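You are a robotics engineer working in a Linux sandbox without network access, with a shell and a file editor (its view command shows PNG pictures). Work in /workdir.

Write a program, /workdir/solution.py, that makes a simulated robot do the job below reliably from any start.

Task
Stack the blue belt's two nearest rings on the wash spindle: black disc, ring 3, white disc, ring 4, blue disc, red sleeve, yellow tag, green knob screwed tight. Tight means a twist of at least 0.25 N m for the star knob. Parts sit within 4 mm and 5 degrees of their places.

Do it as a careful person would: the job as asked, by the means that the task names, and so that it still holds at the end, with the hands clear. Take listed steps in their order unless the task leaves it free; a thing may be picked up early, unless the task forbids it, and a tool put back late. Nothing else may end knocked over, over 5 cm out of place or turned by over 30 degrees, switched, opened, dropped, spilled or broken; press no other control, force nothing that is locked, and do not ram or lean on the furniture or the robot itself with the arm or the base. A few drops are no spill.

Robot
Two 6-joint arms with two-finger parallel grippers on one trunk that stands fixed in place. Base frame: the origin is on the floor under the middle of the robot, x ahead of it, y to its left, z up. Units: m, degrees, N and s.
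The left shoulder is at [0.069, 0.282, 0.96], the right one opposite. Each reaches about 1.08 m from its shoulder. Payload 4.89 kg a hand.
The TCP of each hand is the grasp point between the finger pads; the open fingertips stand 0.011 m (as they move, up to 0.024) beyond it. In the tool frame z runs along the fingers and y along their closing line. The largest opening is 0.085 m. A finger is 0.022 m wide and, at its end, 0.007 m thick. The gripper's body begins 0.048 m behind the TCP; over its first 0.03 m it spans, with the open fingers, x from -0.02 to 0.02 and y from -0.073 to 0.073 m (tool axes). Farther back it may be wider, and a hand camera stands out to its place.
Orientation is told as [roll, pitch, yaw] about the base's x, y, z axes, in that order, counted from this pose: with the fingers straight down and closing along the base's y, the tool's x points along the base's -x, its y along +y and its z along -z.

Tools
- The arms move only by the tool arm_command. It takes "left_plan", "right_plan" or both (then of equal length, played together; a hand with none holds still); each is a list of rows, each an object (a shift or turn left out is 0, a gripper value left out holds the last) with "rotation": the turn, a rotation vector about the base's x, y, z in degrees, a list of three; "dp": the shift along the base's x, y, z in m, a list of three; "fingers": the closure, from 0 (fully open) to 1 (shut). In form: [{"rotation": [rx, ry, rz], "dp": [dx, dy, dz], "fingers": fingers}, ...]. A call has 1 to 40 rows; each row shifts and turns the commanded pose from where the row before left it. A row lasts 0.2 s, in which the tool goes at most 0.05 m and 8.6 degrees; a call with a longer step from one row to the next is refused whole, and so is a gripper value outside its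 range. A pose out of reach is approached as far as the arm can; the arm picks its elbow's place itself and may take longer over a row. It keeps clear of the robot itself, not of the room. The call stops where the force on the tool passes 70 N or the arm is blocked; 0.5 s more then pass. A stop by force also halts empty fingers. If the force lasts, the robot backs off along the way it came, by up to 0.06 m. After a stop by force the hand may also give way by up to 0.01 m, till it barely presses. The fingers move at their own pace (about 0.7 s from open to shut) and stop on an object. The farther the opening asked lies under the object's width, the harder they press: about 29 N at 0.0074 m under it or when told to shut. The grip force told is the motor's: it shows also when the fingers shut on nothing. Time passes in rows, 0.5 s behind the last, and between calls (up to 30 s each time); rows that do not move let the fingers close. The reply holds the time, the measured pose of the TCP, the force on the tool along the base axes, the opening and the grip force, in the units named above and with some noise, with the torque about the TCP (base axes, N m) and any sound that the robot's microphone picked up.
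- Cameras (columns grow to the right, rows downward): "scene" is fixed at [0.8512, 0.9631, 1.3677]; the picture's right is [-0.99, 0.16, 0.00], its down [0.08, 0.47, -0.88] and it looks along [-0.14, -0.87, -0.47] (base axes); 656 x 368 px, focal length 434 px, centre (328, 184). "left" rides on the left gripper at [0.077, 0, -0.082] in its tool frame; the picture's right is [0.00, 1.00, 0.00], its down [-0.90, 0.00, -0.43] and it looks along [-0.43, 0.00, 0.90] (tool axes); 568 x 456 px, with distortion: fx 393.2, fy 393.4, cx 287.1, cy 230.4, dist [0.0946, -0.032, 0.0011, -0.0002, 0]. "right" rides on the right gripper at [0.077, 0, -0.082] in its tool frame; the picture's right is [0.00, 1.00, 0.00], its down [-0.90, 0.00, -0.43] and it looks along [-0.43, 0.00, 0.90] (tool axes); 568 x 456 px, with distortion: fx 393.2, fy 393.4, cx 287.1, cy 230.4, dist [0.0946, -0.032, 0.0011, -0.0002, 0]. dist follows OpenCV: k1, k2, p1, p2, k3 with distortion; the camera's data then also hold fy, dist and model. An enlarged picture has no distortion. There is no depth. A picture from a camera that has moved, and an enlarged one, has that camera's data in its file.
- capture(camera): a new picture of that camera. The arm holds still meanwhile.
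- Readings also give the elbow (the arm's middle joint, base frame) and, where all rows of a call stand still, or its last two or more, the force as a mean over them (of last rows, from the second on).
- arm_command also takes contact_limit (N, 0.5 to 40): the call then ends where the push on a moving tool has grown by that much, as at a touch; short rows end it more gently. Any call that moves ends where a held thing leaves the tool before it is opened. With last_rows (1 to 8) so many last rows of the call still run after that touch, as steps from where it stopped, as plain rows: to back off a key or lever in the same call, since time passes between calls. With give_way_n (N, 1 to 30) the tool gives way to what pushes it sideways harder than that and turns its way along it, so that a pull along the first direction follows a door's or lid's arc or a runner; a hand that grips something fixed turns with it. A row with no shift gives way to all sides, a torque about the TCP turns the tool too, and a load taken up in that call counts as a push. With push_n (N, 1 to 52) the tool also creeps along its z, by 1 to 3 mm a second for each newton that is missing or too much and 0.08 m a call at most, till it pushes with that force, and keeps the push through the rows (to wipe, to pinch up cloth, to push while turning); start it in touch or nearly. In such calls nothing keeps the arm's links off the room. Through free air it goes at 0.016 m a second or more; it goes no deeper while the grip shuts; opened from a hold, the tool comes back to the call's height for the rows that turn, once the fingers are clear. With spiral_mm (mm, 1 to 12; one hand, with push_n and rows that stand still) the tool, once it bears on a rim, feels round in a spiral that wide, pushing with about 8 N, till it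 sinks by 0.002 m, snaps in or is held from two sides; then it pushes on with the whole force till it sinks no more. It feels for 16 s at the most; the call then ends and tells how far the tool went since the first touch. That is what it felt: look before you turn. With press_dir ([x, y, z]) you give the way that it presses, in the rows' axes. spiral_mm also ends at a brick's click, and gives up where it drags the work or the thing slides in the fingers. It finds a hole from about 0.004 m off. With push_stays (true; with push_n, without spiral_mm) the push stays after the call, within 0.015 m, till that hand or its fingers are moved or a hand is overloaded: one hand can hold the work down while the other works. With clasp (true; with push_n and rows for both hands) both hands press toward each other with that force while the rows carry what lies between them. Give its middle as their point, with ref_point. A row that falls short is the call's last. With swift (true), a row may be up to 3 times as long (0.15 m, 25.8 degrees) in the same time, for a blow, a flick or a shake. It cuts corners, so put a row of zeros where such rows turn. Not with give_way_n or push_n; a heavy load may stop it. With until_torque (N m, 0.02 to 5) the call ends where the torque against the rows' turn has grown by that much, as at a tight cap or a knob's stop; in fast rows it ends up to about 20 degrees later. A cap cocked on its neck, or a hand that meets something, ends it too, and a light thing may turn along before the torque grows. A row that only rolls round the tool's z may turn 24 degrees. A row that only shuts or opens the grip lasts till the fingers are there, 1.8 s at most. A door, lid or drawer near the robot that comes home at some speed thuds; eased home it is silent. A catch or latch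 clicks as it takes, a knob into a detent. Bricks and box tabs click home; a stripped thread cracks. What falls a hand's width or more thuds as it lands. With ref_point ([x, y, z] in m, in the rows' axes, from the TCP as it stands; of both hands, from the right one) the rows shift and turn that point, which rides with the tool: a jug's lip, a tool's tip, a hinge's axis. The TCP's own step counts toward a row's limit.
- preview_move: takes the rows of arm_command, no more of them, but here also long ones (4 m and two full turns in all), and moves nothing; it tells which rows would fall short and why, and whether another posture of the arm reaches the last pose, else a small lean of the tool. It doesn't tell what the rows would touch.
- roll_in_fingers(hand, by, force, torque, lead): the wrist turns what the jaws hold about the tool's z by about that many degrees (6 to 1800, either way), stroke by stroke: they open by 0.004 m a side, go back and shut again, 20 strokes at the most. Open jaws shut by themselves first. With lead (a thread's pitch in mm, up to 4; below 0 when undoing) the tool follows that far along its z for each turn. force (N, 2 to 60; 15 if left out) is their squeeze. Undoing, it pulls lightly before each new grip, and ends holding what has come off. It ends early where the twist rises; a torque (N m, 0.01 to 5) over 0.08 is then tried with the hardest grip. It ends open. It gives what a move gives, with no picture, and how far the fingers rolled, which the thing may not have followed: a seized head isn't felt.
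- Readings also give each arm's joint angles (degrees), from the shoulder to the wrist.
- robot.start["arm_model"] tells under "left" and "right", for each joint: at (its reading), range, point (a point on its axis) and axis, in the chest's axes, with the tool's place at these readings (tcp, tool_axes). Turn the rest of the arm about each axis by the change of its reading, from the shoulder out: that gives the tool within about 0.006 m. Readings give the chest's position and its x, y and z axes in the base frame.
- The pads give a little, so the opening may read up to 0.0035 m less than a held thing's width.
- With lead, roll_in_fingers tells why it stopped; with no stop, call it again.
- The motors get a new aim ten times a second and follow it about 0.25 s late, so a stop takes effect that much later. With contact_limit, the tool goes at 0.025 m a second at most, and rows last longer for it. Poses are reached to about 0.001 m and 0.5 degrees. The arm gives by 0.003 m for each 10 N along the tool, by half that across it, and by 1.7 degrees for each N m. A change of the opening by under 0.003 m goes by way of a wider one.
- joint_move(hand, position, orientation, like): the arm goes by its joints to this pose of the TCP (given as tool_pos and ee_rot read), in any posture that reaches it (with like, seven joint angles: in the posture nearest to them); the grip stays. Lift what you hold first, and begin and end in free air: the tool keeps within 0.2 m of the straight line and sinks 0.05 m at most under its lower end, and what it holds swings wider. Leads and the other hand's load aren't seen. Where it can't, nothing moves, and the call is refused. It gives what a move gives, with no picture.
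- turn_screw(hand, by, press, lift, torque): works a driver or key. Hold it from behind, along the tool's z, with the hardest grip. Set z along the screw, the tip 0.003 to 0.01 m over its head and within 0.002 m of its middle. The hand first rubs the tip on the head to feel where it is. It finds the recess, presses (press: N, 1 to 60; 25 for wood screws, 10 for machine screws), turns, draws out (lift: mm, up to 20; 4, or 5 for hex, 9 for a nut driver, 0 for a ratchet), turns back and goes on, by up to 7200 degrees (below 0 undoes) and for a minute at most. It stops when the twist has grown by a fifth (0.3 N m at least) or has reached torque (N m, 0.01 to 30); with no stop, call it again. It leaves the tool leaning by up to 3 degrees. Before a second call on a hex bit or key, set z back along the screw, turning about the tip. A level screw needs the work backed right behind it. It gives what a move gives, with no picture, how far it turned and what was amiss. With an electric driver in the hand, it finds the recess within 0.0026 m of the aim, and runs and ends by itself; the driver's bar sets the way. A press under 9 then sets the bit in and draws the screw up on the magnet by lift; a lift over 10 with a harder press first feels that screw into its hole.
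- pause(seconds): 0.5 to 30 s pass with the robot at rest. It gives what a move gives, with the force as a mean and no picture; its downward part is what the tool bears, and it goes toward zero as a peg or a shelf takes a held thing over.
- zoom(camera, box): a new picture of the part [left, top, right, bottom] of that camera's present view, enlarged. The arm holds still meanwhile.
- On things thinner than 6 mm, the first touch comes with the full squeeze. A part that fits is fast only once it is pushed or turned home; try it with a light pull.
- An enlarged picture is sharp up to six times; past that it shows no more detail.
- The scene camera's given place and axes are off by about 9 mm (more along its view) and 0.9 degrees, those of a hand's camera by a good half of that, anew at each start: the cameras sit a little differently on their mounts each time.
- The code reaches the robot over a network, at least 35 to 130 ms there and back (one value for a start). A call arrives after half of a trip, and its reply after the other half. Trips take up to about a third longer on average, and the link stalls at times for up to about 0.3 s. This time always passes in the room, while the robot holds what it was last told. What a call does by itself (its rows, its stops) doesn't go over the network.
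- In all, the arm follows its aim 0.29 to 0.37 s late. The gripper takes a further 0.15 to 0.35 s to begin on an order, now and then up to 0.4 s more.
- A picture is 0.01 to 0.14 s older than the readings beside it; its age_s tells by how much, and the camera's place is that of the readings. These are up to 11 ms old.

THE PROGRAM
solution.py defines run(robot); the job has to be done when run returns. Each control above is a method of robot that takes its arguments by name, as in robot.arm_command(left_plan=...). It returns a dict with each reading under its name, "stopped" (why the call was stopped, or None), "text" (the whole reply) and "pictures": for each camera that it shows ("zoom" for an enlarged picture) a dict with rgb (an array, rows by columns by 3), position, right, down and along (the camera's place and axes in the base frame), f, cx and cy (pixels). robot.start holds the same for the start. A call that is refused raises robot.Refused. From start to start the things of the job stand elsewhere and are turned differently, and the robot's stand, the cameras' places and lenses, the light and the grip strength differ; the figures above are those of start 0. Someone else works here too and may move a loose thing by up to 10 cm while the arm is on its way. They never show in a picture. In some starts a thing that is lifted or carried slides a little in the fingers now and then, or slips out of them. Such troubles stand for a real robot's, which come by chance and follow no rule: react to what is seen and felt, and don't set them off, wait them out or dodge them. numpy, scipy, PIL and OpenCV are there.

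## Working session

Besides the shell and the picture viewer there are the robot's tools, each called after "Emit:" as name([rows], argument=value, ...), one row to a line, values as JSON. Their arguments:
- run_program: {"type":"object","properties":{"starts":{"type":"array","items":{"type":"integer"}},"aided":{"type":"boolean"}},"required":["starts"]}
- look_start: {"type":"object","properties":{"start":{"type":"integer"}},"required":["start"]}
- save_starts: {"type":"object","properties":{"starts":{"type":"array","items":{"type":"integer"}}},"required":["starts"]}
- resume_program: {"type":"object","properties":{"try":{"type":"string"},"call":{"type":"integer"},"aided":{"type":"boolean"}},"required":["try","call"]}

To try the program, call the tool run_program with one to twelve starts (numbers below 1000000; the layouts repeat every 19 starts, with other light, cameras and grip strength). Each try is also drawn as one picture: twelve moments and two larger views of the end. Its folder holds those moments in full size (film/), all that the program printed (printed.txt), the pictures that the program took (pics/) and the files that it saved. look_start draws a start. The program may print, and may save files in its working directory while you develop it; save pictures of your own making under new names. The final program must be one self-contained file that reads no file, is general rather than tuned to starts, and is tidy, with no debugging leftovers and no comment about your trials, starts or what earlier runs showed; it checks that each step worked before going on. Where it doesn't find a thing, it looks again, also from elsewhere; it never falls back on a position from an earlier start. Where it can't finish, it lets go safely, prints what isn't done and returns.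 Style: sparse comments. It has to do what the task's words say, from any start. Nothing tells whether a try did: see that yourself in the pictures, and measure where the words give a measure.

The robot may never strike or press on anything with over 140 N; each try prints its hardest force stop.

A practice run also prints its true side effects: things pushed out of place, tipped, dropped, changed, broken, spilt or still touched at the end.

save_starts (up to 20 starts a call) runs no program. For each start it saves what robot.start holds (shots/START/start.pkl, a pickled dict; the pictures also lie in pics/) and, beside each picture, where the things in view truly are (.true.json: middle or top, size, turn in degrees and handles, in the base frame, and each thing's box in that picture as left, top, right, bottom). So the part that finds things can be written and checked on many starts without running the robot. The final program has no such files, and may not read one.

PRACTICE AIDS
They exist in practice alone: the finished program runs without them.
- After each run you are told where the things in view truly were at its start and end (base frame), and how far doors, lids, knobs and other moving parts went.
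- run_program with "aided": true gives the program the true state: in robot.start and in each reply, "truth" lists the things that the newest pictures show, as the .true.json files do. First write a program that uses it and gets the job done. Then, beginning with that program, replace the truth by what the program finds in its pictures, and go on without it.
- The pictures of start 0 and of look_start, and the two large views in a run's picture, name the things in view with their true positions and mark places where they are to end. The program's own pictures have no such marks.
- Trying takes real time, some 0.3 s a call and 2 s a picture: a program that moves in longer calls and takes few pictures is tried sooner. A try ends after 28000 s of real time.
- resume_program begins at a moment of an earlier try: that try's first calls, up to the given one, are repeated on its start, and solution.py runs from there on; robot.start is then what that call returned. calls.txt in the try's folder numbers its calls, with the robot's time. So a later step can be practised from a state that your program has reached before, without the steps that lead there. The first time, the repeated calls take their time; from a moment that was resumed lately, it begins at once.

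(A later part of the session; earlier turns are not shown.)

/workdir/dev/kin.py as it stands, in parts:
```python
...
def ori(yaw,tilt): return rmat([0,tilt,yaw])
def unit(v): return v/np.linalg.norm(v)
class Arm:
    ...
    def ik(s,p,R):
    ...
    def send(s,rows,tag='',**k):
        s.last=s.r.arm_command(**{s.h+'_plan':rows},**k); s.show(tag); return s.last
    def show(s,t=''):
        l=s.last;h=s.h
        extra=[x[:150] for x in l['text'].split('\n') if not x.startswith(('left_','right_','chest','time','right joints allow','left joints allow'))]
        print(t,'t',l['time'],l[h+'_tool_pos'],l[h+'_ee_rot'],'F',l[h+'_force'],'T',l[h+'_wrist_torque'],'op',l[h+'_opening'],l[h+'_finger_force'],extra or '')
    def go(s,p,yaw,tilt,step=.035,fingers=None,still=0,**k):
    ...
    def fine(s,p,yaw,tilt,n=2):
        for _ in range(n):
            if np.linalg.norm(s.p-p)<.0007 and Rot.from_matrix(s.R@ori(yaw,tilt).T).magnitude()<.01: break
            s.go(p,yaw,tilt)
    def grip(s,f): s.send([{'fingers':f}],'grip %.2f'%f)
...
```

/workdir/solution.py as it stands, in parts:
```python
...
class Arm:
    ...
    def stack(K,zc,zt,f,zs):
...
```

```bash
cd /workdir; sed -e 's/\["stopped in row \([0-9]*\) (right hand): the force on the tool changed.*/CONTACT\1/' runs/006_start8/printed.txt | grep -v "^pause" | head -52 | cut -c1-200 | sed 's/ 45.0 | t [0-9.]*//'
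```

```text
go [0.35 0.62 1.2 ] 0.0 0.0 | t 3.0 [0.3499, 0.6187, 1.1987] [-0.2, -0.1, 0.0] F [0.9, -0.3, 0.2] T [0.01, -0.01, 0.03] op 0.0852 0.0 
yaw -130 [ 20.1  33.3 132.4 206.6  69.4 157.9] 0.48581238688861283
go [ 0.5046 -0.0234  1.0219] -130.0 [0.5054, -0.0228, 1.023] [-0.1, 44.9, -130.1] F [0.3, 0.1, 0.2] T [0.01, 0.03, 0.01] op 0.0723 0.1 
   ik (array([ 20.2,   4.5, 126. , 171.3,  69.4, 158. ]), np.float64(0.44484375672705007)) [20.2, 4.5, 0.0, 126.0, 171.4, 69.5, 158.0]
go [ 0.5046 -0.0234  0.8749] -130.0 [0.5027, -0.0238, 0.8756] [0.0, 44.9, -130.1] F [-0.1, 0.6, -0.4] T [0.04, 0.03, -0.07] op 0.0723 0.1 
go [ 0.5046 -0.0234  0.8749] -130.0 [0.5058, -0.0226, 0.8749] [-0.1, 44.9, -130.1] F [0.5, -0.1, -0.3] T [0.0, 0.0, 0.0] op 0.0723 0.0 
go [ 0.5046 -0.0234  0.8749] -130.0 [0.5047, -0.0228, 0.8751] [0.5, 45.2, -129.3] F [0.5, 0.0, -0.5] T [0.0, -0.01, -0.01] op 0.0724 0.0 
go [ 0.5046 -0.0234  0.8299] -130.0 [0.5049, -0.0247, 0.8287] [-0.5, 45.2, -130.5] F [0.3, -0.3, 0.7] T [-0.01, -0.02, 0.01] op 0.0719 0.1 
go [ 0.5046 -0.0234  0.8299] -130.0 [0.505, -0.0237, 0.8297] [0.0, 44.9, -130.1] F [-0.3, -0.6, -0.6] T [0.01, 0.02, -0.01] op 0.0721 0.1 
grip 1.00 t 17.7 [0.505, -0.0232, 0.8298] [-0.1, 44.9, -130.1] F [-0.2, -1.0, -0.1] T [0.02, -0.05, 0.02] op 0.0542 31.8 
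go [ 0.5046 -0.0234  1.0019] -130.0 [0.5037, -0.0229, 0.9979] [0.2, 44.9, -129.9] F [1.1, -1.1, -1.2] T [0.02, 0.01, 0.01] op 0.0004 23.6 ['stopped in row 7 (right hand): the held thing 
yaw -140 [  8.5  33.  116.6 190.1  68.3 156.6] 0.3864456096893512
go [ 0.6716 -0.1024  1.0069] -140.0 [0.6706, -0.1017, 1.0051] [0.0, 44.8, -139.8] F [0.0, 0.4, 0.2] T [-0.03, 0.01, -0.01] op 0.0004 23.2 
go [ 0.6716 -0.1024  1.0019] -140.0 [0.6721, -0.1028, 1.002] [0.1, 44.9, -139.8] F [0.0, 0.0, -0.1] T [0.03, -0.01, 0.01] op 0.0004 23.8 
go [ 0.6716 -0.1024  0.9619] -140.0 [0.6722, -0.1029, 0.9735] [-0.4, 45.2, -140.7] F [0.7, 0.2, 0.8] T [0.02, -0.04, 0.01] op 0.0004 23.7 CONTACT9
go [ 0.6716 -0.1024  0.9319] -140.0 [0.672, -0.1029, 0.9735] [-0.2, 45.4, -140.5] F [0.6, 0.3, 0.9] T [0.04, 0.02, 0.03] op 0.0004 23.9 CONTACT3
go [ 0.6716 -0.1024  0.8619] -140.0 [0.6719, -0.1031, 0.9735] [0.4, 45.4, -140.0] F [0.3, 1.2, 0.7] T [0.03, -0.03, 0.0] op 0.0004 23.5 CONTACT3
go [ 0.6716 -0.1024  0.8379] -140.0 [0.6722, -0.104, 0.9737] [0.2, 45.2, -140.2] F [0.0, 0.2, 0.4] T [0.04, -0.02, -0.02] op 0.0004 24.5 CONTACT3
grip 0.15 t 37.8 [0.6721, -0.1031, 0.9736] [0.2, 45.2, -140.2] F [-0.2, -0.3, 0.2] T [-0.02, 0.0, 0.03] op 0.0724 0.0 
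go [ 0.6557 -0.1166  0.9947] -140.0 [0.6552, -0.1163, 0.9944] [-0.3, 44.9, -140.0] F [0.7, 0.8, 0.3] T [0.01, 0.02, 0.03] op 0.0724 0.0 
go [ 0.6092 -0.1549  1.0144] -140.0 [0.6106, -0.155, 1.0142] [0.1, 45.3, -139.7] F [0.0, 0.3, 0.6] T [0.0, 0.01, -0.01] op 0.0724 0.0 
go [ 0.6106 -0.155   1.1642] -140.0 [0.6106, -0.1539, 1.1647] [-0.2, 44.9, -140.5] F [-0.9, 0.3, 0.2] T [-0.02, 0.03, 0.01] op 0.0724 0.0 
yaw -155 [ -4.9  34.5 104.2 179.6  69.3 157.9] 0.3142752824706536
go [ 0.8033 -0.2617  1.0177] -155.0 [0.8028, -0.2639, 1.0152] [0.2, 45.0, -154.8] F [0.5, 0.4, -0.1] T [0.01, -0.02, -0.02] op 0.0853 0.1 
   ik (array([ -4.9,  25.2,  99.6, 165.7,  69.4, 157.7]), np.float64(0.28893516559451693)) [-4.9, 25.2, 0.0, 99.6, 165.7, 69.3, 157.7]
go [ 0.8033 -0.2617  0.9507] -155.0 [0.804, -0.2605, 0.9534] [0.2, 45.0, -154.7] F [0.8, 0.4, 1.4] T [0.0, 0.01, 0.01] op 0.0853 0.0 
go [ 0.8033 -0.2617  0.9507] -155.0 [0.8032, -0.2614, 0.9501] [0.1, 45.0, -154.8] F [-0.6, 0.0, -0.1] T [0.02, 0.01, 0.02] op 0.0853 0.0 
go [ 0.8033 -0.2617  0.9057] -155.0 [0.8024, -0.2621, 0.9065] [-0.5, 45.1, -155.7] F [-0.1, 0.4, -0.7] T [0.0, -0.02, -0.03] op 0.0853 0.1 
go [ 0.8033 -0.2617  0.9057] -155.0 [0.8027, -0.2619, 0.9055] [0.1, 44.9, -154.7] F [0.2, 0.2, 0.5] T [0.0, 0.02, 0.02] op 0.0853 0.0 
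grip 1.00 t 53.7 [0.8034, -0.2619, 0.9056] [0.1, 44.9, -154.7] F [0.1, 0.8, 1.0] T [-0.02, -0.12, 0.09] op 0.0795 31.9 
go [ 0.8033 -0.2617  0.9977] -155.0 [0.8037, -0.2617, 0.9979] [0.1, 44.8, -154.8] F [0.4, -0.3, -2.3] T [-0.06, 0.06, 0.02] op 0.0795 32.3 
yaw -140 [  8.5  33.  116.6 190.1  68.3 156.6] 0.3864456096893512
go [ 0.6748 -0.0996  1.0027] -140.0 [0.6736, -0.0995, 1.0009] [0.4, 45.1, -140.0] F [0.4, -1.0, -4.1] T [-0.01, -0.01, -0.01] op 0.0795 32.1 
go [ 0.6748 -0.0996  0.9977] -140.0 [0.6759, -0.1002, 0.998] [-0.5, 44.9, -140.2] F [-0.2, 0.3, -4.5] T [-0.03, 0.02, -0.04] op 0.0795 31.7 
go [ 0.6748 -0.0996  0.9977] -140.0 [0.675, -0.0991, 0.998] [-0.4, 44.9, -140.2] F [0.5, -1.0, -4.1] T [0.0, 0.01, 0.03] op 0.0795 31.5 
go [ 0.6748 -0.0996  0.9577] -140.0 [0.6747, -0.1001, 0.9578] [0.6, 45.0, -140.1] F [0.1, 0.6, -2.7] T [0.02, 0.05, 0.01] op 0.0795 31.6 
go [ 0.6748 -0.0996  0.9277] -140.0 [0.6746, -0.0993, 0.928] [0.1, 45.3, -139.9] F [-0.4, 0.6, -3.6] T [-0.02, 0.0, 0.02] op 0.0795 31.4 
go [ 0.6748 -0.0996  0.8637] -140.0 [0.6744, -0.0991, 0.8631] [-0.4, 44.9, -139.8] F [0.3, -0.3, -4.1] T [-0.01, 0.01, -0.02] op 0.0795 31.9 
go [ 0.6748 -0.0996  0.8397] -140.0 [0.6753, -0.1, 0.8457] [-0.3, 44.9, -140.2] F [0.5, 0.6, -3.5] T [-0.02, -0.04, 0.03] op 0.0795 31.7 CONTACT5
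grip 0.00 t 77.6 [0.6755, -0.0999, 0.8459] [-0.4, 44.9, -140.3] F [-0.3, -0.5, 0.3] T [0.0, 0.03, 0.02] op 0.0854 0.1 
go [ 0.6593 -0.1136  0.8671] -140.0 [0.6586, -0.1128, 0.8672] [0.4, 45.0, -140.1] F [0.7, 0.0, -0.7] T [-0.03, 0.01, 0.02] op 0.0854 0.1 
go [ 0.6126 -0.1514  0.8872] -140.0 [0.6125, -0.1523, 0.8875] [-0.2, 45.3, -140.0] F [-0.2, -0.4, 0.0] T [0.01, 0.02, 0.01] op 0.0854 0.1 
go [ 0.6125 -0.1523  1.0375] -140.0 [0.613, -0.1521, 1.0371] [0.3, 44.8, -139.7] F [-0.6, -0.4, -0.4] T [-0.02, -0.01, -0.01] op 0.0854 0.2 
yaw -120 [ 26.6  40.2 108.6 188.7  67.1 155. ] 0.33972287541905033
go [0.5808 0.0958 1.0219] -120.0 [0.5806, 0.0983, 1.0223] [-0.1, 44.8, -120.2] F [0.1, 0.4, 0.8] T [-0.05, 0.03, 0.01] op 0.0725 0.0 
   ik (array([ 26.9,  21.8, 103.2, 164.7,  67.4, 155.3]), np.float64(0.30861059262316404)) [26.8, 21.7, 0.0, 103.2, 164.7, 67.4, 155.3]
go [0.5808 0.0958 0.8869] -120.0 [0.58, 0.0934, 0.8884] [0.0, 45.1, -120.0] F [-0.8, -0.9, 0.1] T [0.03, 0.01, -0.01] op 0.0725 0.0 
go [0.5808 0.0958 0.8869] -120.0 [0.5817, 0.0965, 0.8864] [0.0, 45.1, -120.0] F [0.2, 0.6, -1.8] T [-0.03, 0.04, -0.01] op 0.0725 0.1 
go [0.5808 0.0958 0.8869] -120.0 [0.5809, 0.0956, 0.8864] [0.0, 45.1, -120.0] F [0.4, 0.6, -0.3] T [0.01, 0.04, -0.02] op 0.0725 0.0 
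go [0.5808 0.0958 0.8419] -120.0 [0.5809, 0.0957, 0.8429] [0.0, 45.1, -120.0] F [1.1, -0.4, 1.0] T [0.0, 0.02, 0.01] op 0.0725 0.0 
go [0.5808 0.0958 0.8419] -120.0 [0.581, 0.0956, 0.8416] [0.0, 45.1, -120.0] F [-0.6, 0.2, 0.5] T [0.04, 0.04, 0.01] op 0.0725 0.1 
grip 1.00 t 94.8 [0.5811, 0.0963, 0.8416] [0.1, 44.9, -119.9] F [-0.3, -0.3, -0.9] T [0.06, -0.02, -0.01] op 0.0555 31.2 
```

View /workdir/runs/006_start8/film.png

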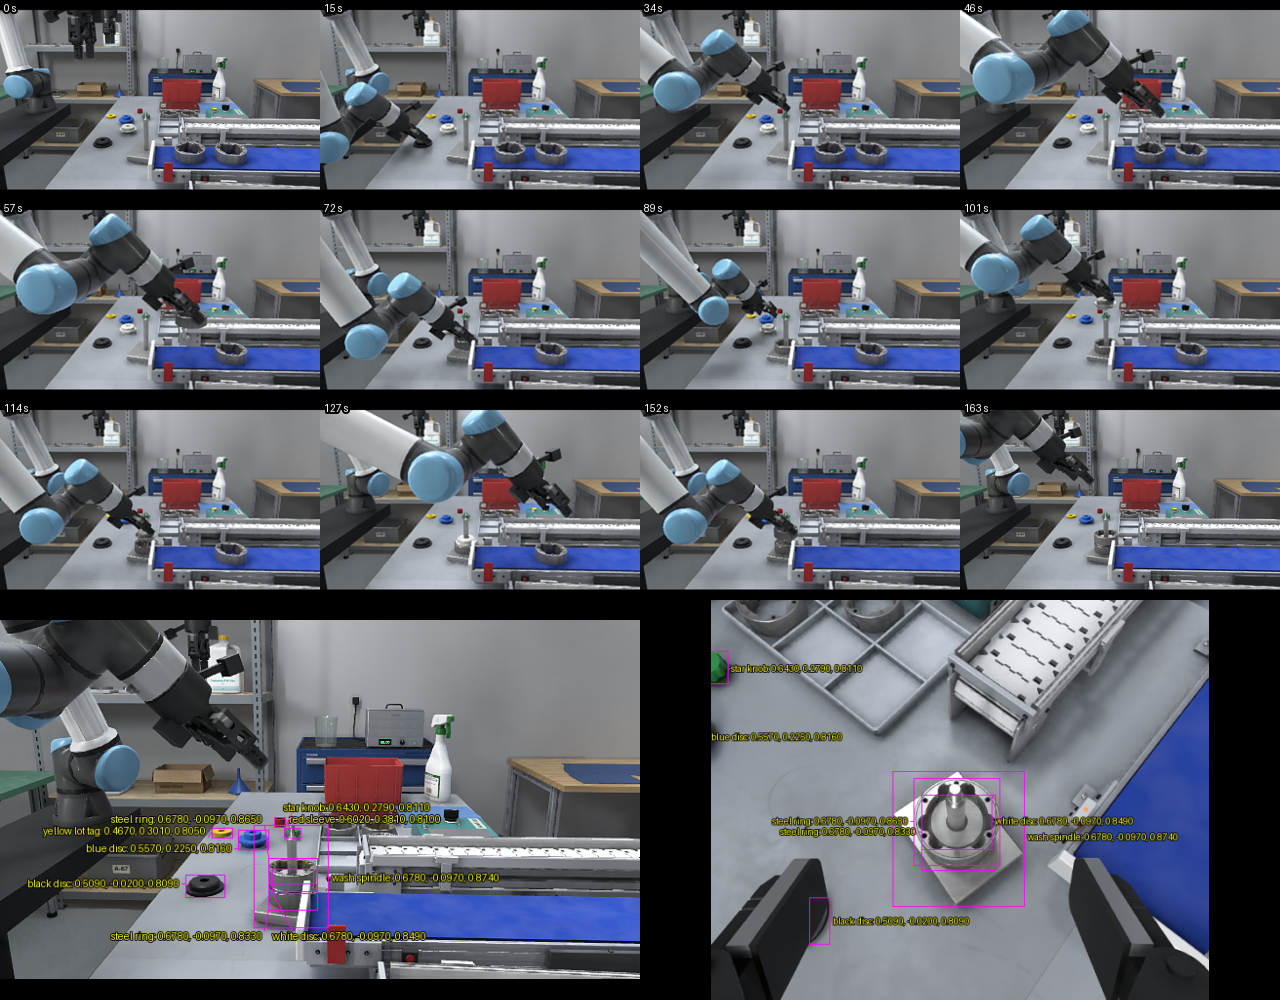

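```bash
cd /workdir; cat > dev/vis0.py <<'EOF'
import numpy as np, cv2, pickle
from scipy.spatial.transform import Rotation as Rot
from scipy.optimize import least_squares
class View:
    def __init__(s,pic,mount):
        s.rgb=pic['rgb']; s.mount=mount
        s.p0=np.array(pic['position'],float); s.R0=Rot.from_matrix(np.column_stack([pic['right'],pic['down'],pic['along']])).as_matrix()
        s.f=np.array([pic['f'],pic.get('fy',pic['f'])]); s.c=np.array([pic['cx'],pic['cy']]); s.dist=np.array(pic.get('dist',np.zeros(5)))
        s.img=cv2.GaussianBlur(np.sqrt(s.rgb.astype('f4')/255+.01),(0,0),.7)
    def pose(s,m=None):
        m=s.mount if m is None else m
        return s.p0+s.R0@m[:3], s.R0@Rot.from_rotvec(m[3:6]).as_matrix()
    def project(s,P,m=None):
        p,R=s.pose(m); q=(P-p)@R; x,y=q[...,0]/q[...,2],q[...,1]/q[...,2]
        k1,k2,p1,p2,k3=s.dist; r2=x*x+y*y; k=1+r2*(k1+r2*(k2+r2*k3))
        return np.stack([x*k+2*p1*x*y+p2*(r2+2*x*x),y*k+p1*(r2+2*y*y)+2*p2*x*y],-1)*s.f+s.c+s.off
    off=0.
    def sample(s,uv,img=None):
        return cv2.remap(s.img if img is None else img,uv[...,0].astype('f4'),uv[...,1].astype('f4'),cv2.INTER_LINEAR,borderMode=cv2.BORDER_REPLICATE)
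def circle(r,z,n=72):
    a=np.linspace(0,2*np.pi,n,endpoint=False); return np.c_[r*np.cos(a),r*np.sin(a),np.full(n,z)],np.c_[-np.sin(a),np.cos(a),0*a]
def find_edges(v,P,T,w):
    uv=v.project(P); t=v.project(P+1e-4*T)-uv; t/=np.linalg.norm(t,axis=1,keepdims=True); n=np.c_[t[:,1],-t[:,0]]
    o=np.arange(-w-1,w+1.01,.5)
    prof=sum(v.sample(uv[:,None]+n[:,None]*o[None,:,None]+t[:,None]*k) for k in(-1,0,1))/3
    g=np.linalg.norm(prof[:,2:]-prof[:,:-2],axis=2); o=o[1:-1]
    i=np.argmax((g*np.exp(-.5*(o/w)**2))[:,1:-1],1)+1; k=np.arange(len(i))
    a,b,c=g[k,i-1],g[k,i],g[k,i+1]; d=o[i]+.25*np.clip((a-c)/np.minimum(a-2*b+c,-1e-6),-1,1)
    return uv+n*d[:,None],n,b
EOF
cat > dev/m1.py <<'EOF'
import sys; sys.path.insert(0,'dev')
from vis0 import *
D=pickle.load(open('runs/004_start8/data.pkl','rb'))
m=np.zeros(6)
for t,h,pic,p,R in D[:6]:
    v=View(pic,m); print(t,(R.T@(v.p0-p)).round(4),Rot.from_matrix(R.T@v.R0).as_euler('xyz',degrees=True).round(2),v.f,v.c,pic['age_s'])
V=[View(pic,m) for t,h,pic,p,R in D if t=='Kz']; print(len(V))
K=np.array([.51,-.017,.8])
ims=[]
for v in V:
    g=np.arange(-.05,.05,.00033); X,Y=np.meshgrid(g,g)
    im=v.sample(v.project(np.stack([K[0]+X,K[1]+Y,0*X+.818],-1)),v.rgb); im=(255*(im/255.)**.5).astype('u1')
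    cv2.drawMarker(im,(151,151),(255,0,0),0,10); ims.append(im)
cv2.imwrite('/tmp/g.png',np.hstack(ims)[...,::-1])
EOF
python3 dev/m1.py
```

```text
K [ 0.0766 -0.0001 -0.0808] [-2.548e+01 -6.000e-02  8.996e+01] [393.2 393.4] [287.1 230.4] 0.036
Kz [ 0.0766 -0.0001 -0.0808] [-2.548e+01 -6.000e-02  8.996e+01] [1595.3 1595.3] [284.4 240.3] 0.042
S [ 0.0768 -0.0005 -0.0811] [-2.546e+01 -6.000e-02  8.994e+01] [393.2 393.4] [287.1 230.4] 0.035
Sz [ 0.0768 -0.0005 -0.0811] [-2.546e+01 -7.000e-02  8.994e+01] [1017.5 1017.5] [284.1 225. ] 0.041
K [ 0.0762 -0.0002 -0.0811] [-25.44  -0.13  89.92] [393.2 393.4] [287.1 230.4] 0.039
Kz [ 0.0762 -0.0002 -0.0811] [-25.44  -0.13  89.92] [1595.3 1595.3] [284.4 224.2] 0.022
6
```

View /tmp/g.png

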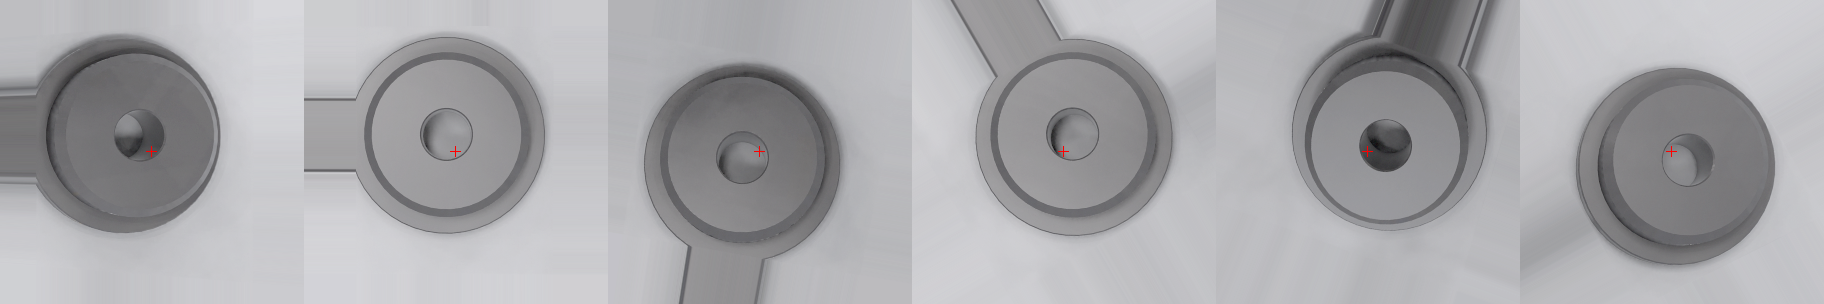

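```bash
cd /workdir; cat dev/kin.py > solution.py; cat >> solution.py <<'EOF'
def run(robot):
    L,Rr=Arm(robot,'left'),Arm(robot,'right')
    for a in(L,Rr): a.show=lambda t='':None
    th=robot.start['truth']; g=lambda n:[np.array(x['centre']) for x in th if x['name']==n]
    out=[]
    def shot(a,tag,zs=()):
        pic=robot.capture(camera=a.h)['pictures'][a.h]; out.append((tag,a.h,pic,a.p,a.R))
        for nm,P,r in zs:
            u,v=project(pic,P); half=r*393/np.linalg.norm(P-pic['position'])
            if half*.8<u<568-half*.8 and half*.8<v<456-half*.8:
                z=robot.zoom(camera=a.h,box=[max(0,int(u-half*1.25)),max(0,int(v-half)),min(568,int(u+half*1.25)),min(456,int(v+half))])['pictures']['zoom']; out.append(('z:'+nm,a.h,z,a.p,a.R))
    names=('black disc','white disc','blue disc','red sleeve','yellow lot tag','star knob')
    P={n:g(n)[0] for n in names}; S=g('wash spindle')[0]
    rings=sorted([c for c in g('steel ring') if c[2]>.85],key=lambda c:c[0])
    detail=abs(S[0]-.717)<.002
    L.go([.55,.42,1.18],0,15); Rr.go([.55,-.1,1.18],0,15); shot(L,'survey'); shot(Rr,'survey')
    Rr.go([.55,-.36,1.18],0,15); shot(Rr,'survey'); Rr.go([.74,-.28,1.14],0,0); shot(Rr,'belt',[('ring%d'%i,c,.055) for i,c in enumerate(rings)])
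    Rr.go([.35,-.62,1.2],0,0); L.go([.55,.16,1.18],0,15); shot(L,'survey')
    def views(a,C,zs,sg):
        for yaw,tilt in ((0,40),(70*sg,10),(115*sg,45),(-90*sg,20),(-130*sg,45)) if not detail else ((0,30),(0,-20),(70*sg,10),(115*sg,45),(-90*sg,0),(-130*sg,45)):
            R=ori(yaw,tilt); al=R@[-.43,0,.903]; o=R@[.077,0,-.082]
            p=C-al*(C[2]-1.0-o[2])/al[2]-o
            for k in range(12):
                j,m=a.ik(p,R)
                if m>.015: break
                p[:2]-=unit(p[:2]-a.base[:2])*.015
            if abs(j[5])>170 or m<.015 or np.linalg.norm(p[:2]-a.base[:2])<.3: print('skip',a.h,yaw,tilt,j,m); continue
            a.go(p,yaw,tilt,step=.045); shot(a,'cal',zs)
    C=np.mean(list(P.values()),0)
    views(L,C,[(n,P[n],.045 if 'disc' in n else .032) for n in names] if detail else (),1)
    L.go([.35,.62,1.2],0,0)
    near=min(P.values(),key=lambda c:np.linalg.norm(c-S)); C=(near+S)/2; C[2]=.82
    views(Rr,C,[('spindle',S,.1),('tip',np.array([S[0],S[1],.935]),.03),('ring0',rings[0],.05),('black disc',P['black disc'],.045),('white disc',P['white disc'],.045)] if detail else (),-1)
    pickle.dump((out,th,robot.start['pictures']),open('data.pkl','wb'))
EOF
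```

```text
(no output)
```

Emit:
run_program(starts=[2], aided=true)

```text
start 2: the program ran to its end; ended at 66 s after 86 calls; force stops 0; side effects: none; picture: runs/007_start2/film.png
truly, at the start (base frame, m): wash spindle middle [0.717, -0.145, 0.874], turned 43.0 degrees; black disc middle [0.69, 0.084, 0.809], turned -142.0 degrees; white disc middle [0.805, -0.007, 0.815], turned -15.0 degrees; blue disc middle [0.734, 0.216, 0.816], turned -123.0 degrees; red sleeve middle [0.597, 0.332, 0.81], turned -170.0 degrees; yellow lot tag middle [0.606, 0.223, 0.805], turned -92.0 degrees; steel ring middle [0.901, -0.257, 0.893], turned -18.0 degrees; steel ring middle [0.995, -0.261, 0.893], turned -65.0 degrees; star knob middle [0.693, 0.349, 0.811], turned 105.0 degrees; bench scale tare button middle [0.824, 0.415, 0.819], slid to -0.0 (shut 0.0, open 0.002); steel ring middle [0.859, 0.293, 0.818], turned -90.0 degrees; bench scale middle [0.91, 0.47, 0.809], turned -90.0 degrees; steel ring middle [0.952, 0.293, 0.818], turned -39.0 degrees; parts tray middle [0.905, 0.2, 0.809], turned -90.0 degrees; steel ring middle [0.952, 0.2, 0.818], turned -22.0 degrees
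truly, at the end (base frame, m): wash spindle middle [0.717, -0.145, 0.874], turned 43.0 degrees; black disc middle [0.69, 0.084, 0.809], turned -142.0 degrees; white disc middle [0.805, -0.007, 0.815], turned -15.0 degrees; blue disc middle [0.734, 0.216, 0.816], turned -123.0 degrees; red sleeve middle [0.597, 0.332, 0.81], turned -170.0 degrees; yellow lot tag middle [0.606, 0.223, 0.805], turned -92.0 degrees; steel ring middle [0.901, -0.257, 0.893], turned -18.0 degrees; steel ring middle [0.995, -0.261, 0.893], turned -65.0 degrees; star knob middle [0.693, 0.349, 0.811], turned 105.0 degrees; parts tray middle [0.905, 0.2, 0.809], turned -90.0 degrees; steel ring middle [0.952, 0.2, 0.818], turned -22.0 degrees; steel ring middle [0.859, 0.293, 0.818], turned -90.0 degrees; steel ring middle [0.952, 0.293, 0.818], turned -39.0 degrees
truly, parts that move: bench scale tare button slides from 0 (shut) to 2 (open) mm: -0 at the start, -0 to -0 on the way, -0 at the end; gauge block drawer slides from 0 (shut) to 360 (open) mm: 0 at the start, 0 to 0 on the way, 0 at the end; demagnetiser pulse button slides from 0 (shut) to 4 (open) mm: -0 at the start, -0 to -0 on the way, -0 at the end; demagnetiser switch turns from 0 (shut) to 60 (open) degrees: 0 at the start, 0 to 0 on the way, 0 at the end
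```

```bash
cd /workdir; cat runs/007_start2/printed.txt; cat > dev/m2.py <<'EOF'
import sys; sys.path.insert(0,'dev')
from vis0 import *
D,th,sp=pickle.load(open('runs/007_start2/data.pkl','rb'))
M={'left':np.zeros(6),'right':np.zeros(6)}
tops={'black disc':(.018,[.0085,.0255]),'white disc':(.030,[.0105,.0255]),'blue disc':(.032,[.0085,.018]),'red sleeve':(.02,[.014]),'yellow lot tag':(.01,[.0085,.024]),'star knob':(.022,[.0052])}
pos={x['name']:np.array(x['centre'][:2]) for x in th}
obs=[]
def score(v,P,T,off):
    uv=v.project(P[None]+off[:,None]); t=v.project(P+1e-4*T)-v.project(P); t/=np.linalg.norm(t,axis=1,keepdims=True); n=np.c_[t[:,1],-t[:,0]]
    g=np.linalg.norm(v.sample(uv+n*1.5)-v.sample(uv-n*1.5),axis=2); return (g/(g+.03)).mean(1)
for t,h,pic,p,R in D:
    n=t[2:]
    if n in tops:
        v=View(pic,M[h]); z,rs=tops[n]; P,T=map(np.vstack,zip(*[circle(r,z) for r in rs])); c=np.r_[pos[n],.8]
        g=np.arange(-.013,.013,.0003); off=np.stack(np.meshgrid(g,g,[0]),-1).reshape(-1,3); s=score(v,P+c,T,off); c=c+off[s.argmax()]
        obs.append([n,h,v,c])
names=list(tops)
def unpack(x):
    return {'left':x[:6],'right':x[6:12]},{n:x[12+5*i:17+5*i] for i,n in enumerate(names)}
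x=np.r_[np.zeros(12),np.concatenate([np.r_[pos[n],.8+tops[n][0],tops[n][1][0],tops[n][1][-1]] for n in names])]; x0=x.copy()
for it in range(4):
    m,q=unpack(x); E=[]
    for n,h,v,c in obs:
        M[h][:]=m[h] if it else 0
        for k in range(len(tops[n][1])):
            P,T=circle(q[n][3+k],0); uv,nn,g=find_edges(v,P+(q[n][:3] if it else c+[0,0,tops[n][0]]),T,6 if it<2 else 3); E.append((n,h,v,k,uv,nn))
    def res(x):
        m,q=unpack(x); return np.concatenate([((v.project(circle(q[n][3+k],0)[0]+q[n][:3],m[h])-uv)*nn).sum(1) for n,h,v,k,uv,nn in E]+[(x-x0)*10])
    r=least_squares(res,x,loss='cauchy',f_scale=3 if it==0 else .7,x_scale=1e-3); x=r.x; print(np.median(abs(r.fun)))
m,q=unpack(x); print({h:(m[h]*1e3).round(1) for h in m})
for n in names: print(n,((q[n][:2]-pos[n])*1e3).round(2),((q[n][2]-.8)*1e3).round(2),(q[n][3:]*1e3).round(2))
k=0
for n,h,v,kk,uv,nn in E:
    d=r.fun[k:k+72]; k+=72
    if n in('black disc','yellow lot tag') and kk==0: print(n,h,np.linalg.lstsq(nn,d,rcond=None)[0].round(2),v.f[0])
pickle.dump((m,q),open('/tmp/cal2.pkl','wb'))
EOF
python3 dev/m2.py
```

```text
1.1273179920959207
0.6734159652692793
0.5503650266440951
0.5487906044919042
{'left': array([  0.5,   0.9,   7.7, -10.3,  -6.8,   3.7]), 'right': array([  6.4,   4. , -13.7,  15.6,   4. ,  -0.8])}
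black disc [-0.61  1.26] 18.08 [ 8.84 25.08]
white disc [0.1  0.56] 29.26 [10.52 25.36]
blue disc [-0.9   0.87] 31.64 [ 8.4  18.89]
red sleeve [-0.9  -0.66] 19.56 [13.88 14.  ]
yellow lot tag [-0.32 -0.25] 9.5 [ 8.4  23.86]
star knob [-1.76 -0.93] 21.48 [5.33 5.2 ]
black disc left [ 2.32 -0.74] 1645.5
yellow lot tag left [ 0.14 -0.93] 2314.6
black disc left [1.29 0.02] 1846.5
yellow lot tag left [1.14 0.46] 2115.2
black disc left [-0.41 -0.94] 1482.3
yellow lot tag left [-0.75 -2.21] 2180.7
black disc left [-1.12 -1.14] 1908.0
yellow lot tag left [-1.26  0.17] 2301.0
black disc left [-1.03  0.14] 1840.8
yellow lot tag left [0.12 0.05] 2157.8
black disc left [0.15 0.33] 1603.3
yellow lot tag left [0.1  0.54] 2327.1
black disc right [1.25 0.86] 1697.5
black disc right [-1.74 -0.39] 2031.2
black disc right [0.99 0.91] 2043.3
```

```bash
cd /workdir; cat > dev/m3.py <<'EOF'
import sys; sys.path.insert(0,'dev')
from vis0 import *
D,th,sp=pickle.load(open('runs/007_start2/data.pkl','rb'))
m,q=pickle.load(open('/tmp/cal2.pkl','rb'))
ims=[]
for t,h,pic,p,R in D:
    if t in('z:spindle','z:tip','z:ring0','z:ring1'):
        im=np.zeros((456,568,3),'u1'); a=pic['rgb']; im[:a.shape[0],:a.shape[1]]=a; ims.append((t,cv2.resize(im,(340,273),interpolation=cv2.INTER_AREA)))
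ims.sort(key=lambda x:x[0]); print([t for t,i in ims]); ims=[i for t,i in ims]
while len(ims)%5: ims.append(ims[0]*0)
cv2.imwrite('/tmp/g.png',np.vstack([np.hstack(ims[i:i+5]) for i in range(0,len(ims),5)])[...,::-1])
EOF
python3 dev/m3.py
```

```text
['z:ring0', 'z:ring0', 'z:ring1', 'z:spindle', 'z:spindle', 'z:spindle', 'z:spindle', 'z:spindle', 'z:tip', 'z:tip', 'z:tip', 'z:tip', 'z:tip', 'z:tip']
```

View /tmp/g.png

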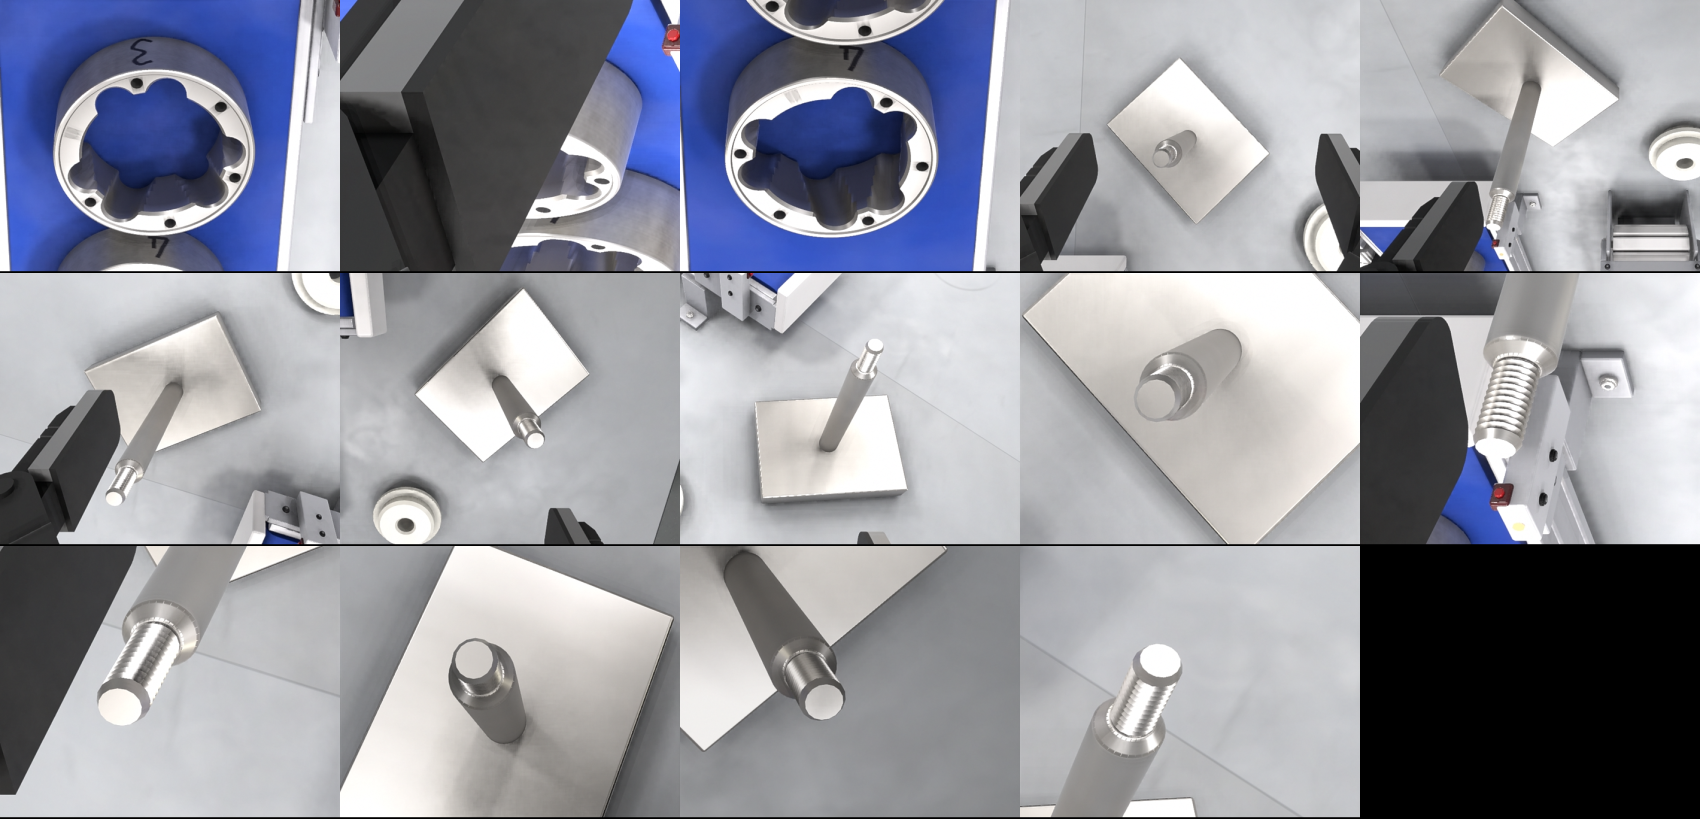

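```bash
cd /workdir; cat > dev/m4.py <<'EOF'
import sys; sys.path.insert(0,'dev')
from vis0 import *
from scipy.ndimage import maximum_filter
D,th,sp=pickle.load(open('runs/007_start2/data.pkl','rb'))
m,q=pickle.load(open('/tmp/cal2.pkl','rb'))
def hough(V,c,rs,zs,n=60):
    S=np.zeros((len(zs),len(rs))); a=np.linspace(0,2*np.pi,n,endpoint=False); e=np.c_[np.cos(a),np.sin(a),0*a]; T=np.c_[-np.sin(a),np.cos(a),0*a]
    for v,dc in V:
        for i,z in enumerate(zs):
            P=c+dc+rs[:,None,None]*e+[0,0,z]; uv=v.project(P); t=v.project(P+1e-4*T)-uv; t/=np.linalg.norm(t,axis=2,keepdims=True); nn=np.stack([t[...,1],-t[...,0]],-1)
            g=np.linalg.norm(v.sample(uv+nn)-v.sample(uv-nn),axis=2); S[i]+=(g/(g+.03)).mean(1)
    return S/len(V)
def peaks(S,rs,zs,k=8):
    i,j=np.nonzero((S==maximum_filter(S,(9,7)))); o=np.argsort(-S[i,j])[:k]
    return [(round(float(rs[j[x]]*1e3),1),round(float(zs[i[x]]*1e3),1),round(float(S[i[x],j[x]]),2)) for x in o]
for n in q:
    V=[(View(pic,m[h]),0) for t,h,pic,p,R in D if t=='z:'+n]
    rs=np.arange(.003,.038,.0002); zs=np.arange(-.002,.036,.0004)
    S=hough(V,np.r_[q[n][:2],.7996],rs,zs); print(n,peaks(S,rs,zs,9))
V=[(View(pic,m[h]),0) for t,h,pic,p,R in D if t=='z:tip']
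best=max(((hough(V,np.array([.717+dx,-.145+dy,.7996]),np.array([.0035,.004,.005]),np.arange(.146,.151,.001),30).max(),dx,dy) for dx in np.arange(-.002,.002,.0003) for dy in np.arange(-.002,.002,.0003)))
print(best); c=np.array([.717+best[1],-.145+best[2],.7996])
rs=np.arange(.002,.012,.0002); zs=np.arange(.11,.155,.0004); print(peaks(hough(V,c,rs,zs),rs,zs))
V=[(View(pic,m[h]),0) for t,h,pic,p,R in D if t=='z:spindle']
zs=np.arange(.005,.03,.0004); print(peaks(hough(V,c,rs,zs),rs,zs,3))
def rect(a,b,z,yaw):
    s=np.linspace(-.9,.9,20); P=np.vstack([np.c_[s*a,0*s+k*b] for k in(-1,1)]+[np.c_[0*s+k*a,s*b] for k in(-1,1)]); T=np.repeat([[1,0],[1,0],[0,1],[0,1.]],20,0)
    R=Rot.from_euler('z',yaw,degrees=True).as_matrix(); return np.c_[P,0*P[:,0]+z]@R.T,np.c_[T,0*P[:,0]]@R.T
o=[]
for d in np.arange(-.002,.001,.0003):
  for z in np.arange(-.002,.024,.0005):
    for yaw in(42.6,43,43.4):
        P,T=rect(.06+d,.045+d,z,yaw); s=0
        for v,_ in V:
            uv=v.project(P+c); t=v.project(P+c+1e-4*T)-uv; t/=np.linalg.norm(t,axis=1,keepdims=True); nn=np.c_[t[:,1],-t[:,0]]
            g=np.linalg.norm(v.sample((uv+nn)[None])-v.sample((uv-nn)[None]),axis=2); s+=(g/(g+.03)).mean()
        o.append((round(s/len(V),2),round(d*1e3,1),round(z*1e3,1),yaw))
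print([tuple(map(float,x)) for x in sorted(o)[::-1][:6]])
V=[(View(pic,m[h]),0) for t,h,pic,p,R in D if t=='z:ring0'][:1]
best=max(((hough(V,np.array([.901+dx,-.257+dy,.8796]),np.array([.039,.04]),np.array([.026]),60).max(),dx,dy) for dx in np.arange(-.003,.003,.0003) for dy in np.arange(-.003,.003,.0003)))
print(best); rs=np.arange(.02,.044,.0002); zs=np.arange(-.003,.03,.0004); print(peaks(hough(V,np.array([.901+best[1],-.257+best[2],.8796]),rs,zs),rs,zs))
EOF
python3 dev/m4.py
```

```text
black disc [(8.6, 18.0, 0.76), (25.2, 18.4, 0.64), (34.8, 6.4, 0.62), (28.2, 15.6, 0.57), (35.8, 2.0, 0.5), (36.6, 3.2, 0.49), (28.2, 6.4, 0.41), (28.4, 9.6, 0.36), (29.6, 17.2, 0.34)]
white disc [(8.4, 27.6, 0.82), (35.2, 17.2, 0.75), (10.6, 29.6, 0.71), (28.4, 26.8, 0.66), (25.4, 29.6, 0.64), (35.4, 12.4, 0.54), (32.4, 21.6, 0.43), (30.6, 24.0, 0.41), (30.4, 19.2, 0.38)]
blue disc [(8.4, 31.6, 0.86), (34.8, 17.6, 0.74), (19.8, 31.2, 0.64), (19.0, 32.4, 0.62), (19.8, 18.0, 0.43), (3.0, 17.2, 0.38), (18.0, 12.0, 0.35), (19.2, 10.4, 0.33), (9.0, 0.8, 0.33)]
red sleeve [(8.4, 18.8, 0.66), (13.8, 20.0, 0.61), (10.0, 20.4, 0.58), (13.8, 0.8, 0.49), (3.0, 9.6, 0.34), (4.4, 7.6, 0.33), (10.8, 15.6, 0.33), (11.4, 23.6, 0.32), (12.2, 17.2, 0.3)]
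yellow lot tag [(8.4, 10.0, 0.84), (23.8, 10.0, 0.78), (6.4, 2.0, 0.47), (24.0, 1.6, 0.42), (6.0, 8.8, 0.4), (3.0, 17.6, 0.36), (26.0, 10.8, 0.36), (5.0, 18.4, 0.34), (4.2, 20.8, 0.33)]
star knob [(5.4, 22.0, 0.77), (17.4, 22.4, 0.65), (19.8, 11.2, 0.52), (19.6, 20.0, 0.42), (17.6, -0.8, 0.29), (4.0, 14.4, 0.27), (13.6, 2.4, 0.27), (15.4, 5.2, 0.27), (10.6, -1.2, 0.26)]
(np.float64(0.5715957929690679), np.float64(-0.0011000000000000003), np.float64(-0.00020000000000000052))
[(4.0, 149.6, 0.62), (5.2, 130.8, 0.6), (7.8, 127.6, 0.54), (5.0, 147.6, 0.53), (4.0, 125.2, 0.48), (5.0, 140.0, 0.45), (3.4, 120.4, 0.44), (3.4, 133.6, 0.44)]
[(8.4, 20.2, 0.59), (6.4, 5.4, 0.47), (2.2, 5.8, 0.38)]
[(0.8199999928474426, -0.5, 18.5, 43.4), (0.8100000023841858, -0.2, 18.5, 43.4), (0.8100000023841858, -0.5, 19.0, 43.4), (0.8100000023841858, -0.5, 19.0, 43.0), (0.8100000023841858, -0.5, 18.5, 43.0), (0.8100000023841858, -0.5, 18.0, 43.4)]
(np.float64(0.9269421696662903), np.float64(-0.0003000000000000008), np.float64(0.0008999999999999989))
[(40.0, 25.8, 0.93), (38.0, 26.2, 0.87), (39.0, 23.4, 0.82), (36.0, 18.2, 0.64), (37.0, 20.6, 0.62), (40.4, 1.4, 0.58), (29.8, 25.4, 0.57), (27.2, 4.6, 0.57)]
```

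```bash
cd /workdir; cp solution.py dev/collect.py; cat dev/kin.py > solution.py; cat >> solution.py <<'EOF'
def run(robot):
    L,Rr=Arm(robot,'left'),Arm(robot,'right')
    th=robot.start['truth']; g=lambda n:[np.array(x['centre']) for x in th if x['name']==n]
    Rr.go([.35,-.62,1.2],0,0); a=L
    S=g('wash spindle')[0]; K=g('star knob')[0]
    def truth():
        r=robot.capture(camera='left'); print([(x['name'],x['centre'],x['yaw'],x['tilt']) for x in r['truth'] if x['name'] in('wash spindle','star knob')])
    a.go([K[0],K[1],.9],0,0,fingers=.3); robot.zoom(camera='left',box=[200,180,380,324])
    a.go([K[0],K[1],.828],0,0,step=.02); a.fine(np.array([K[0],K[1],.828]),0,0); a.grip(1)
    a.go([K[0],K[1],1.0],0,0); a.go([S[0],S[1],1.0],-30,0); a.fine(np.array([S[0],S[1],.983]),-30,0); truth()
    a.go([S[0],S[1],.968],-30,0,step=.002,contact_limit=4); truth()
    for i in range(5):
        a.last=robot.roll_in_fingers(hand='left',by=1800 if i else 720,force=15,torque=.4,lead=1.5); 
        print(a.last['text'].split('chest axes')[1][50:]); a.show('roll'); truth()
        print([k for k in a.last if not k.startswith(('left_','right_'))])
        if 'tight' in a.last['text'] or 'torque' in a.last['text'].split('chest axes')[1]: break
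    a.grip(1)
    a.send([{'rotation':[0,0,-2]}]*15,'twist',until_torque=.4); truth()
    a.grip(.2); a.go(a.p+[0,0,.05],-30,0); truth()
EOF
```

```text
(no output)
```

Emit:
run_program(starts=[1], aided=true)

```text
start 1: the program ran to its end; ended at 204 s after 24 calls; force stops 0; side effects: none; picture: runs/008_start1/film.png
truly, at the start (base frame, m): wash spindle middle [0.666, -0.019, 0.874], turned 170.0 degrees; black disc middle [0.491, 0.167, 0.809], turned -22.0 degrees; white disc middle [0.635, 0.144, 0.815], turned -82.0 degrees; blue disc middle [0.628, 0.322, 0.816], turned -95.0 degrees; red sleeve middle [0.602, 0.487, 0.81], turned 148.0 degrees; yellow lot tag middle [0.518, 0.418, 0.805], turned 68.0 degrees; steel ring middle [0.797, -0.151, 0.893], turned -19.0 degrees; steel ring middle [0.904, -0.163, 0.893], turned -69.0 degrees; star knob middle [0.539, 0.261, 0.811], turned -78.0 degrees; steel ring middle [0.759, 0.393, 0.818], turned -90.0 degrees; bench scale tare button middle [0.724, 0.515, 0.819], slid to -0.0 (shut 0.0, open 0.002); parts tray middle [0.805, 0.3, 0.809], turned -90.0 degrees; steel ring middle [0.852, 0.3, 0.818], turned -22.0 degrees; steel ring middle [0.852, 0.393, 0.818], turned -39.0 degrees; bench scale middle [0.81, 0.57, 0.809], turned -90.0 degrees; demagnetiser pulse button middle [0.968, 0.368, 0.856], slid to -0.0 (shut 0.0, open 0.004)
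truly, at the end (base frame, m): wash spindle middle [0.666, -0.02, 0.874], turned 169.0 degrees; black disc middle [0.491, 0.167, 0.809], turned -22.0 degrees; white disc middle [0.635, 0.144, 0.815], turned -82.0 degrees; blue disc middle [0.628, 0.322, 0.816], turned -95.0 degrees; red sleeve middle [0.602, 0.487, 0.81], turned 148.0 degrees; yellow lot tag middle [0.518, 0.418, 0.805], turned 68.0 degrees; steel ring middle [0.797, -0.151, 0.893], turned -19.0 degrees; steel ring middle [0.904, -0.163, 0.893], turned -69.0 degrees; star knob middle [0.666, -0.02, 0.945], turned -109.0 degrees; parts tray middle [0.805, 0.3, 0.809], turned -90.0 degrees; steel ring middle [0.852, 0.3, 0.818], turned -22.0 degrees
truly, parts that move: bench scale tare button slides from 0 (shut) to 2 (open) mm: -0 at the start, -0 to -0 on the way, -0 at the end; demagnetiser pulse button slides from 0 (shut) to 4 (open) mm: -0 at the start, -0 to -0 on the way, -0 at the end
9.2 [0.6659, -0.0197, 0.9703] [0.2, -0.1, -30.4] F [-0.2, -0.8, 0.1] T [0.13, 0.0, 0.02] op 0.0389 22.8 ["stopped in row 8 (left hand): the force on the tool changed by as much as was asked; the commanded pose now lies on the row's line, as far along as th"]
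[('wash spindle', [0.666, -0.02, 0.874], 170.0, 0), ('star knob', [0.666, -0.02, 0.954], -107.0, 0)]
0]]
fingers rolled: 720.0
strokes: 6
roll t 74.8 [0.6658, -0.0197, 0.9687] [0.7, -0.5, -30.0] F [0.0, -0.1, -0.2] T [-0.02, -0.01, -0.03] op 0.0574 0.0 ['fingers rolled: 720.0', 'strokes: 6']
[('wash spindle', [0.666, -0.02, 0.874], 170.0, 0), ('star knob', [0.666, -0.02, 0.951], -106.0, 0)]
['stopped', 'text', 'time', 'chest position', 'chest axes', 'fingers rolled', 'strokes', 'truth', 'pictures']
0]]
fingers rolled: 870.0
strokes: 6
roll t 135.4 [0.6659, -0.0197, 0.9663] [-0.3, 0.3, -179.6] F [0.5, -0.7, -0.5] T [-0.02, 0.01, -0.02] op 0.0581 0.1 ['fingers rolled: 870.0', 'strokes: 6']
[('wash spindle', [0.666, -0.02, 0.874], 170.0, 0), ('star knob', [0.666, -0.02, 0.947], 105.0, 0)]
['stopped', 'text', 'time', 'chest position', 'chest axes', 'fingers rolled', 'strokes', 'truth', 'pictures']
0]]
fingers rolled: 559.0
strokes: 6
stopped: the twist at the wrist rose to the torque asked for
roll t 197.2 [0.6656, -0.02, 0.9652] [0.8, -0.3, -35.3] F [0.0, 0.5, 0.2] T [0.0, 0.01, -0.02] op 0.0586 0.1 ['fingers rolled: 559.0', 'strokes: 6', 'stopped: the twist at the wrist rose to the torque asked for']
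[('wash spindle', [0.666, -0.02, 0.874], 169.0, 0), ('star knob', [0.666, -0.02, 0.945], -109.0, 0)]
['stopped', 'text', 'time', 'chest position', 'chest axes', 'fingers rolled', 'strokes', 'truth', 'pictures']
grip 1.00 t 199.9 [0.6657, -0.02, 0.9654] [0.8, -0.3, -35.3] F [0.3, 0.4, 0.2] T [0.01, -0.02, 0.03] op 0.0391 22.9 
twist t 200.9 [0.6657, -0.02, 0.9653] [0.7, -0.3, -35.9] F [0.1, 0.7, -0.7] T [-0.04, 0.06, -0.09] op 0.0391 22.9 ['stopped in row 3 (left hand): the torque grew by the amount asked; the commanded pose is now the measured one']
[('wash spindle', [0.666, -0.02, 0.874], 169.0, 0), ('star knob', [0.666, -0.02, 0.945], -109.0, 0)]
grip 0.20 t 202.6 [0.6657, -0.02, 0.9654] [0.7, -0.3, -35.7] F [0.0, -0.5, -0.4] T [0.03, -0.02, -0.01] op 0.0677 0.1 
go [ 0.6657 -0.02    1.0154] -30.0 0.0 | t 203.9 [0.6656, -0.0195, 1.015] [0.1, 0.1, -29.7] F [-1.0, 0.0, 0.5] T [0.0, 0.01, 0.01] op 0.0677 0.1 
[('wash spindle', [0.666, -0.02, 0.874], 169.0, 0), ('star knob', [0.666, -0.02, 0.945], -109.0, 0)]
```

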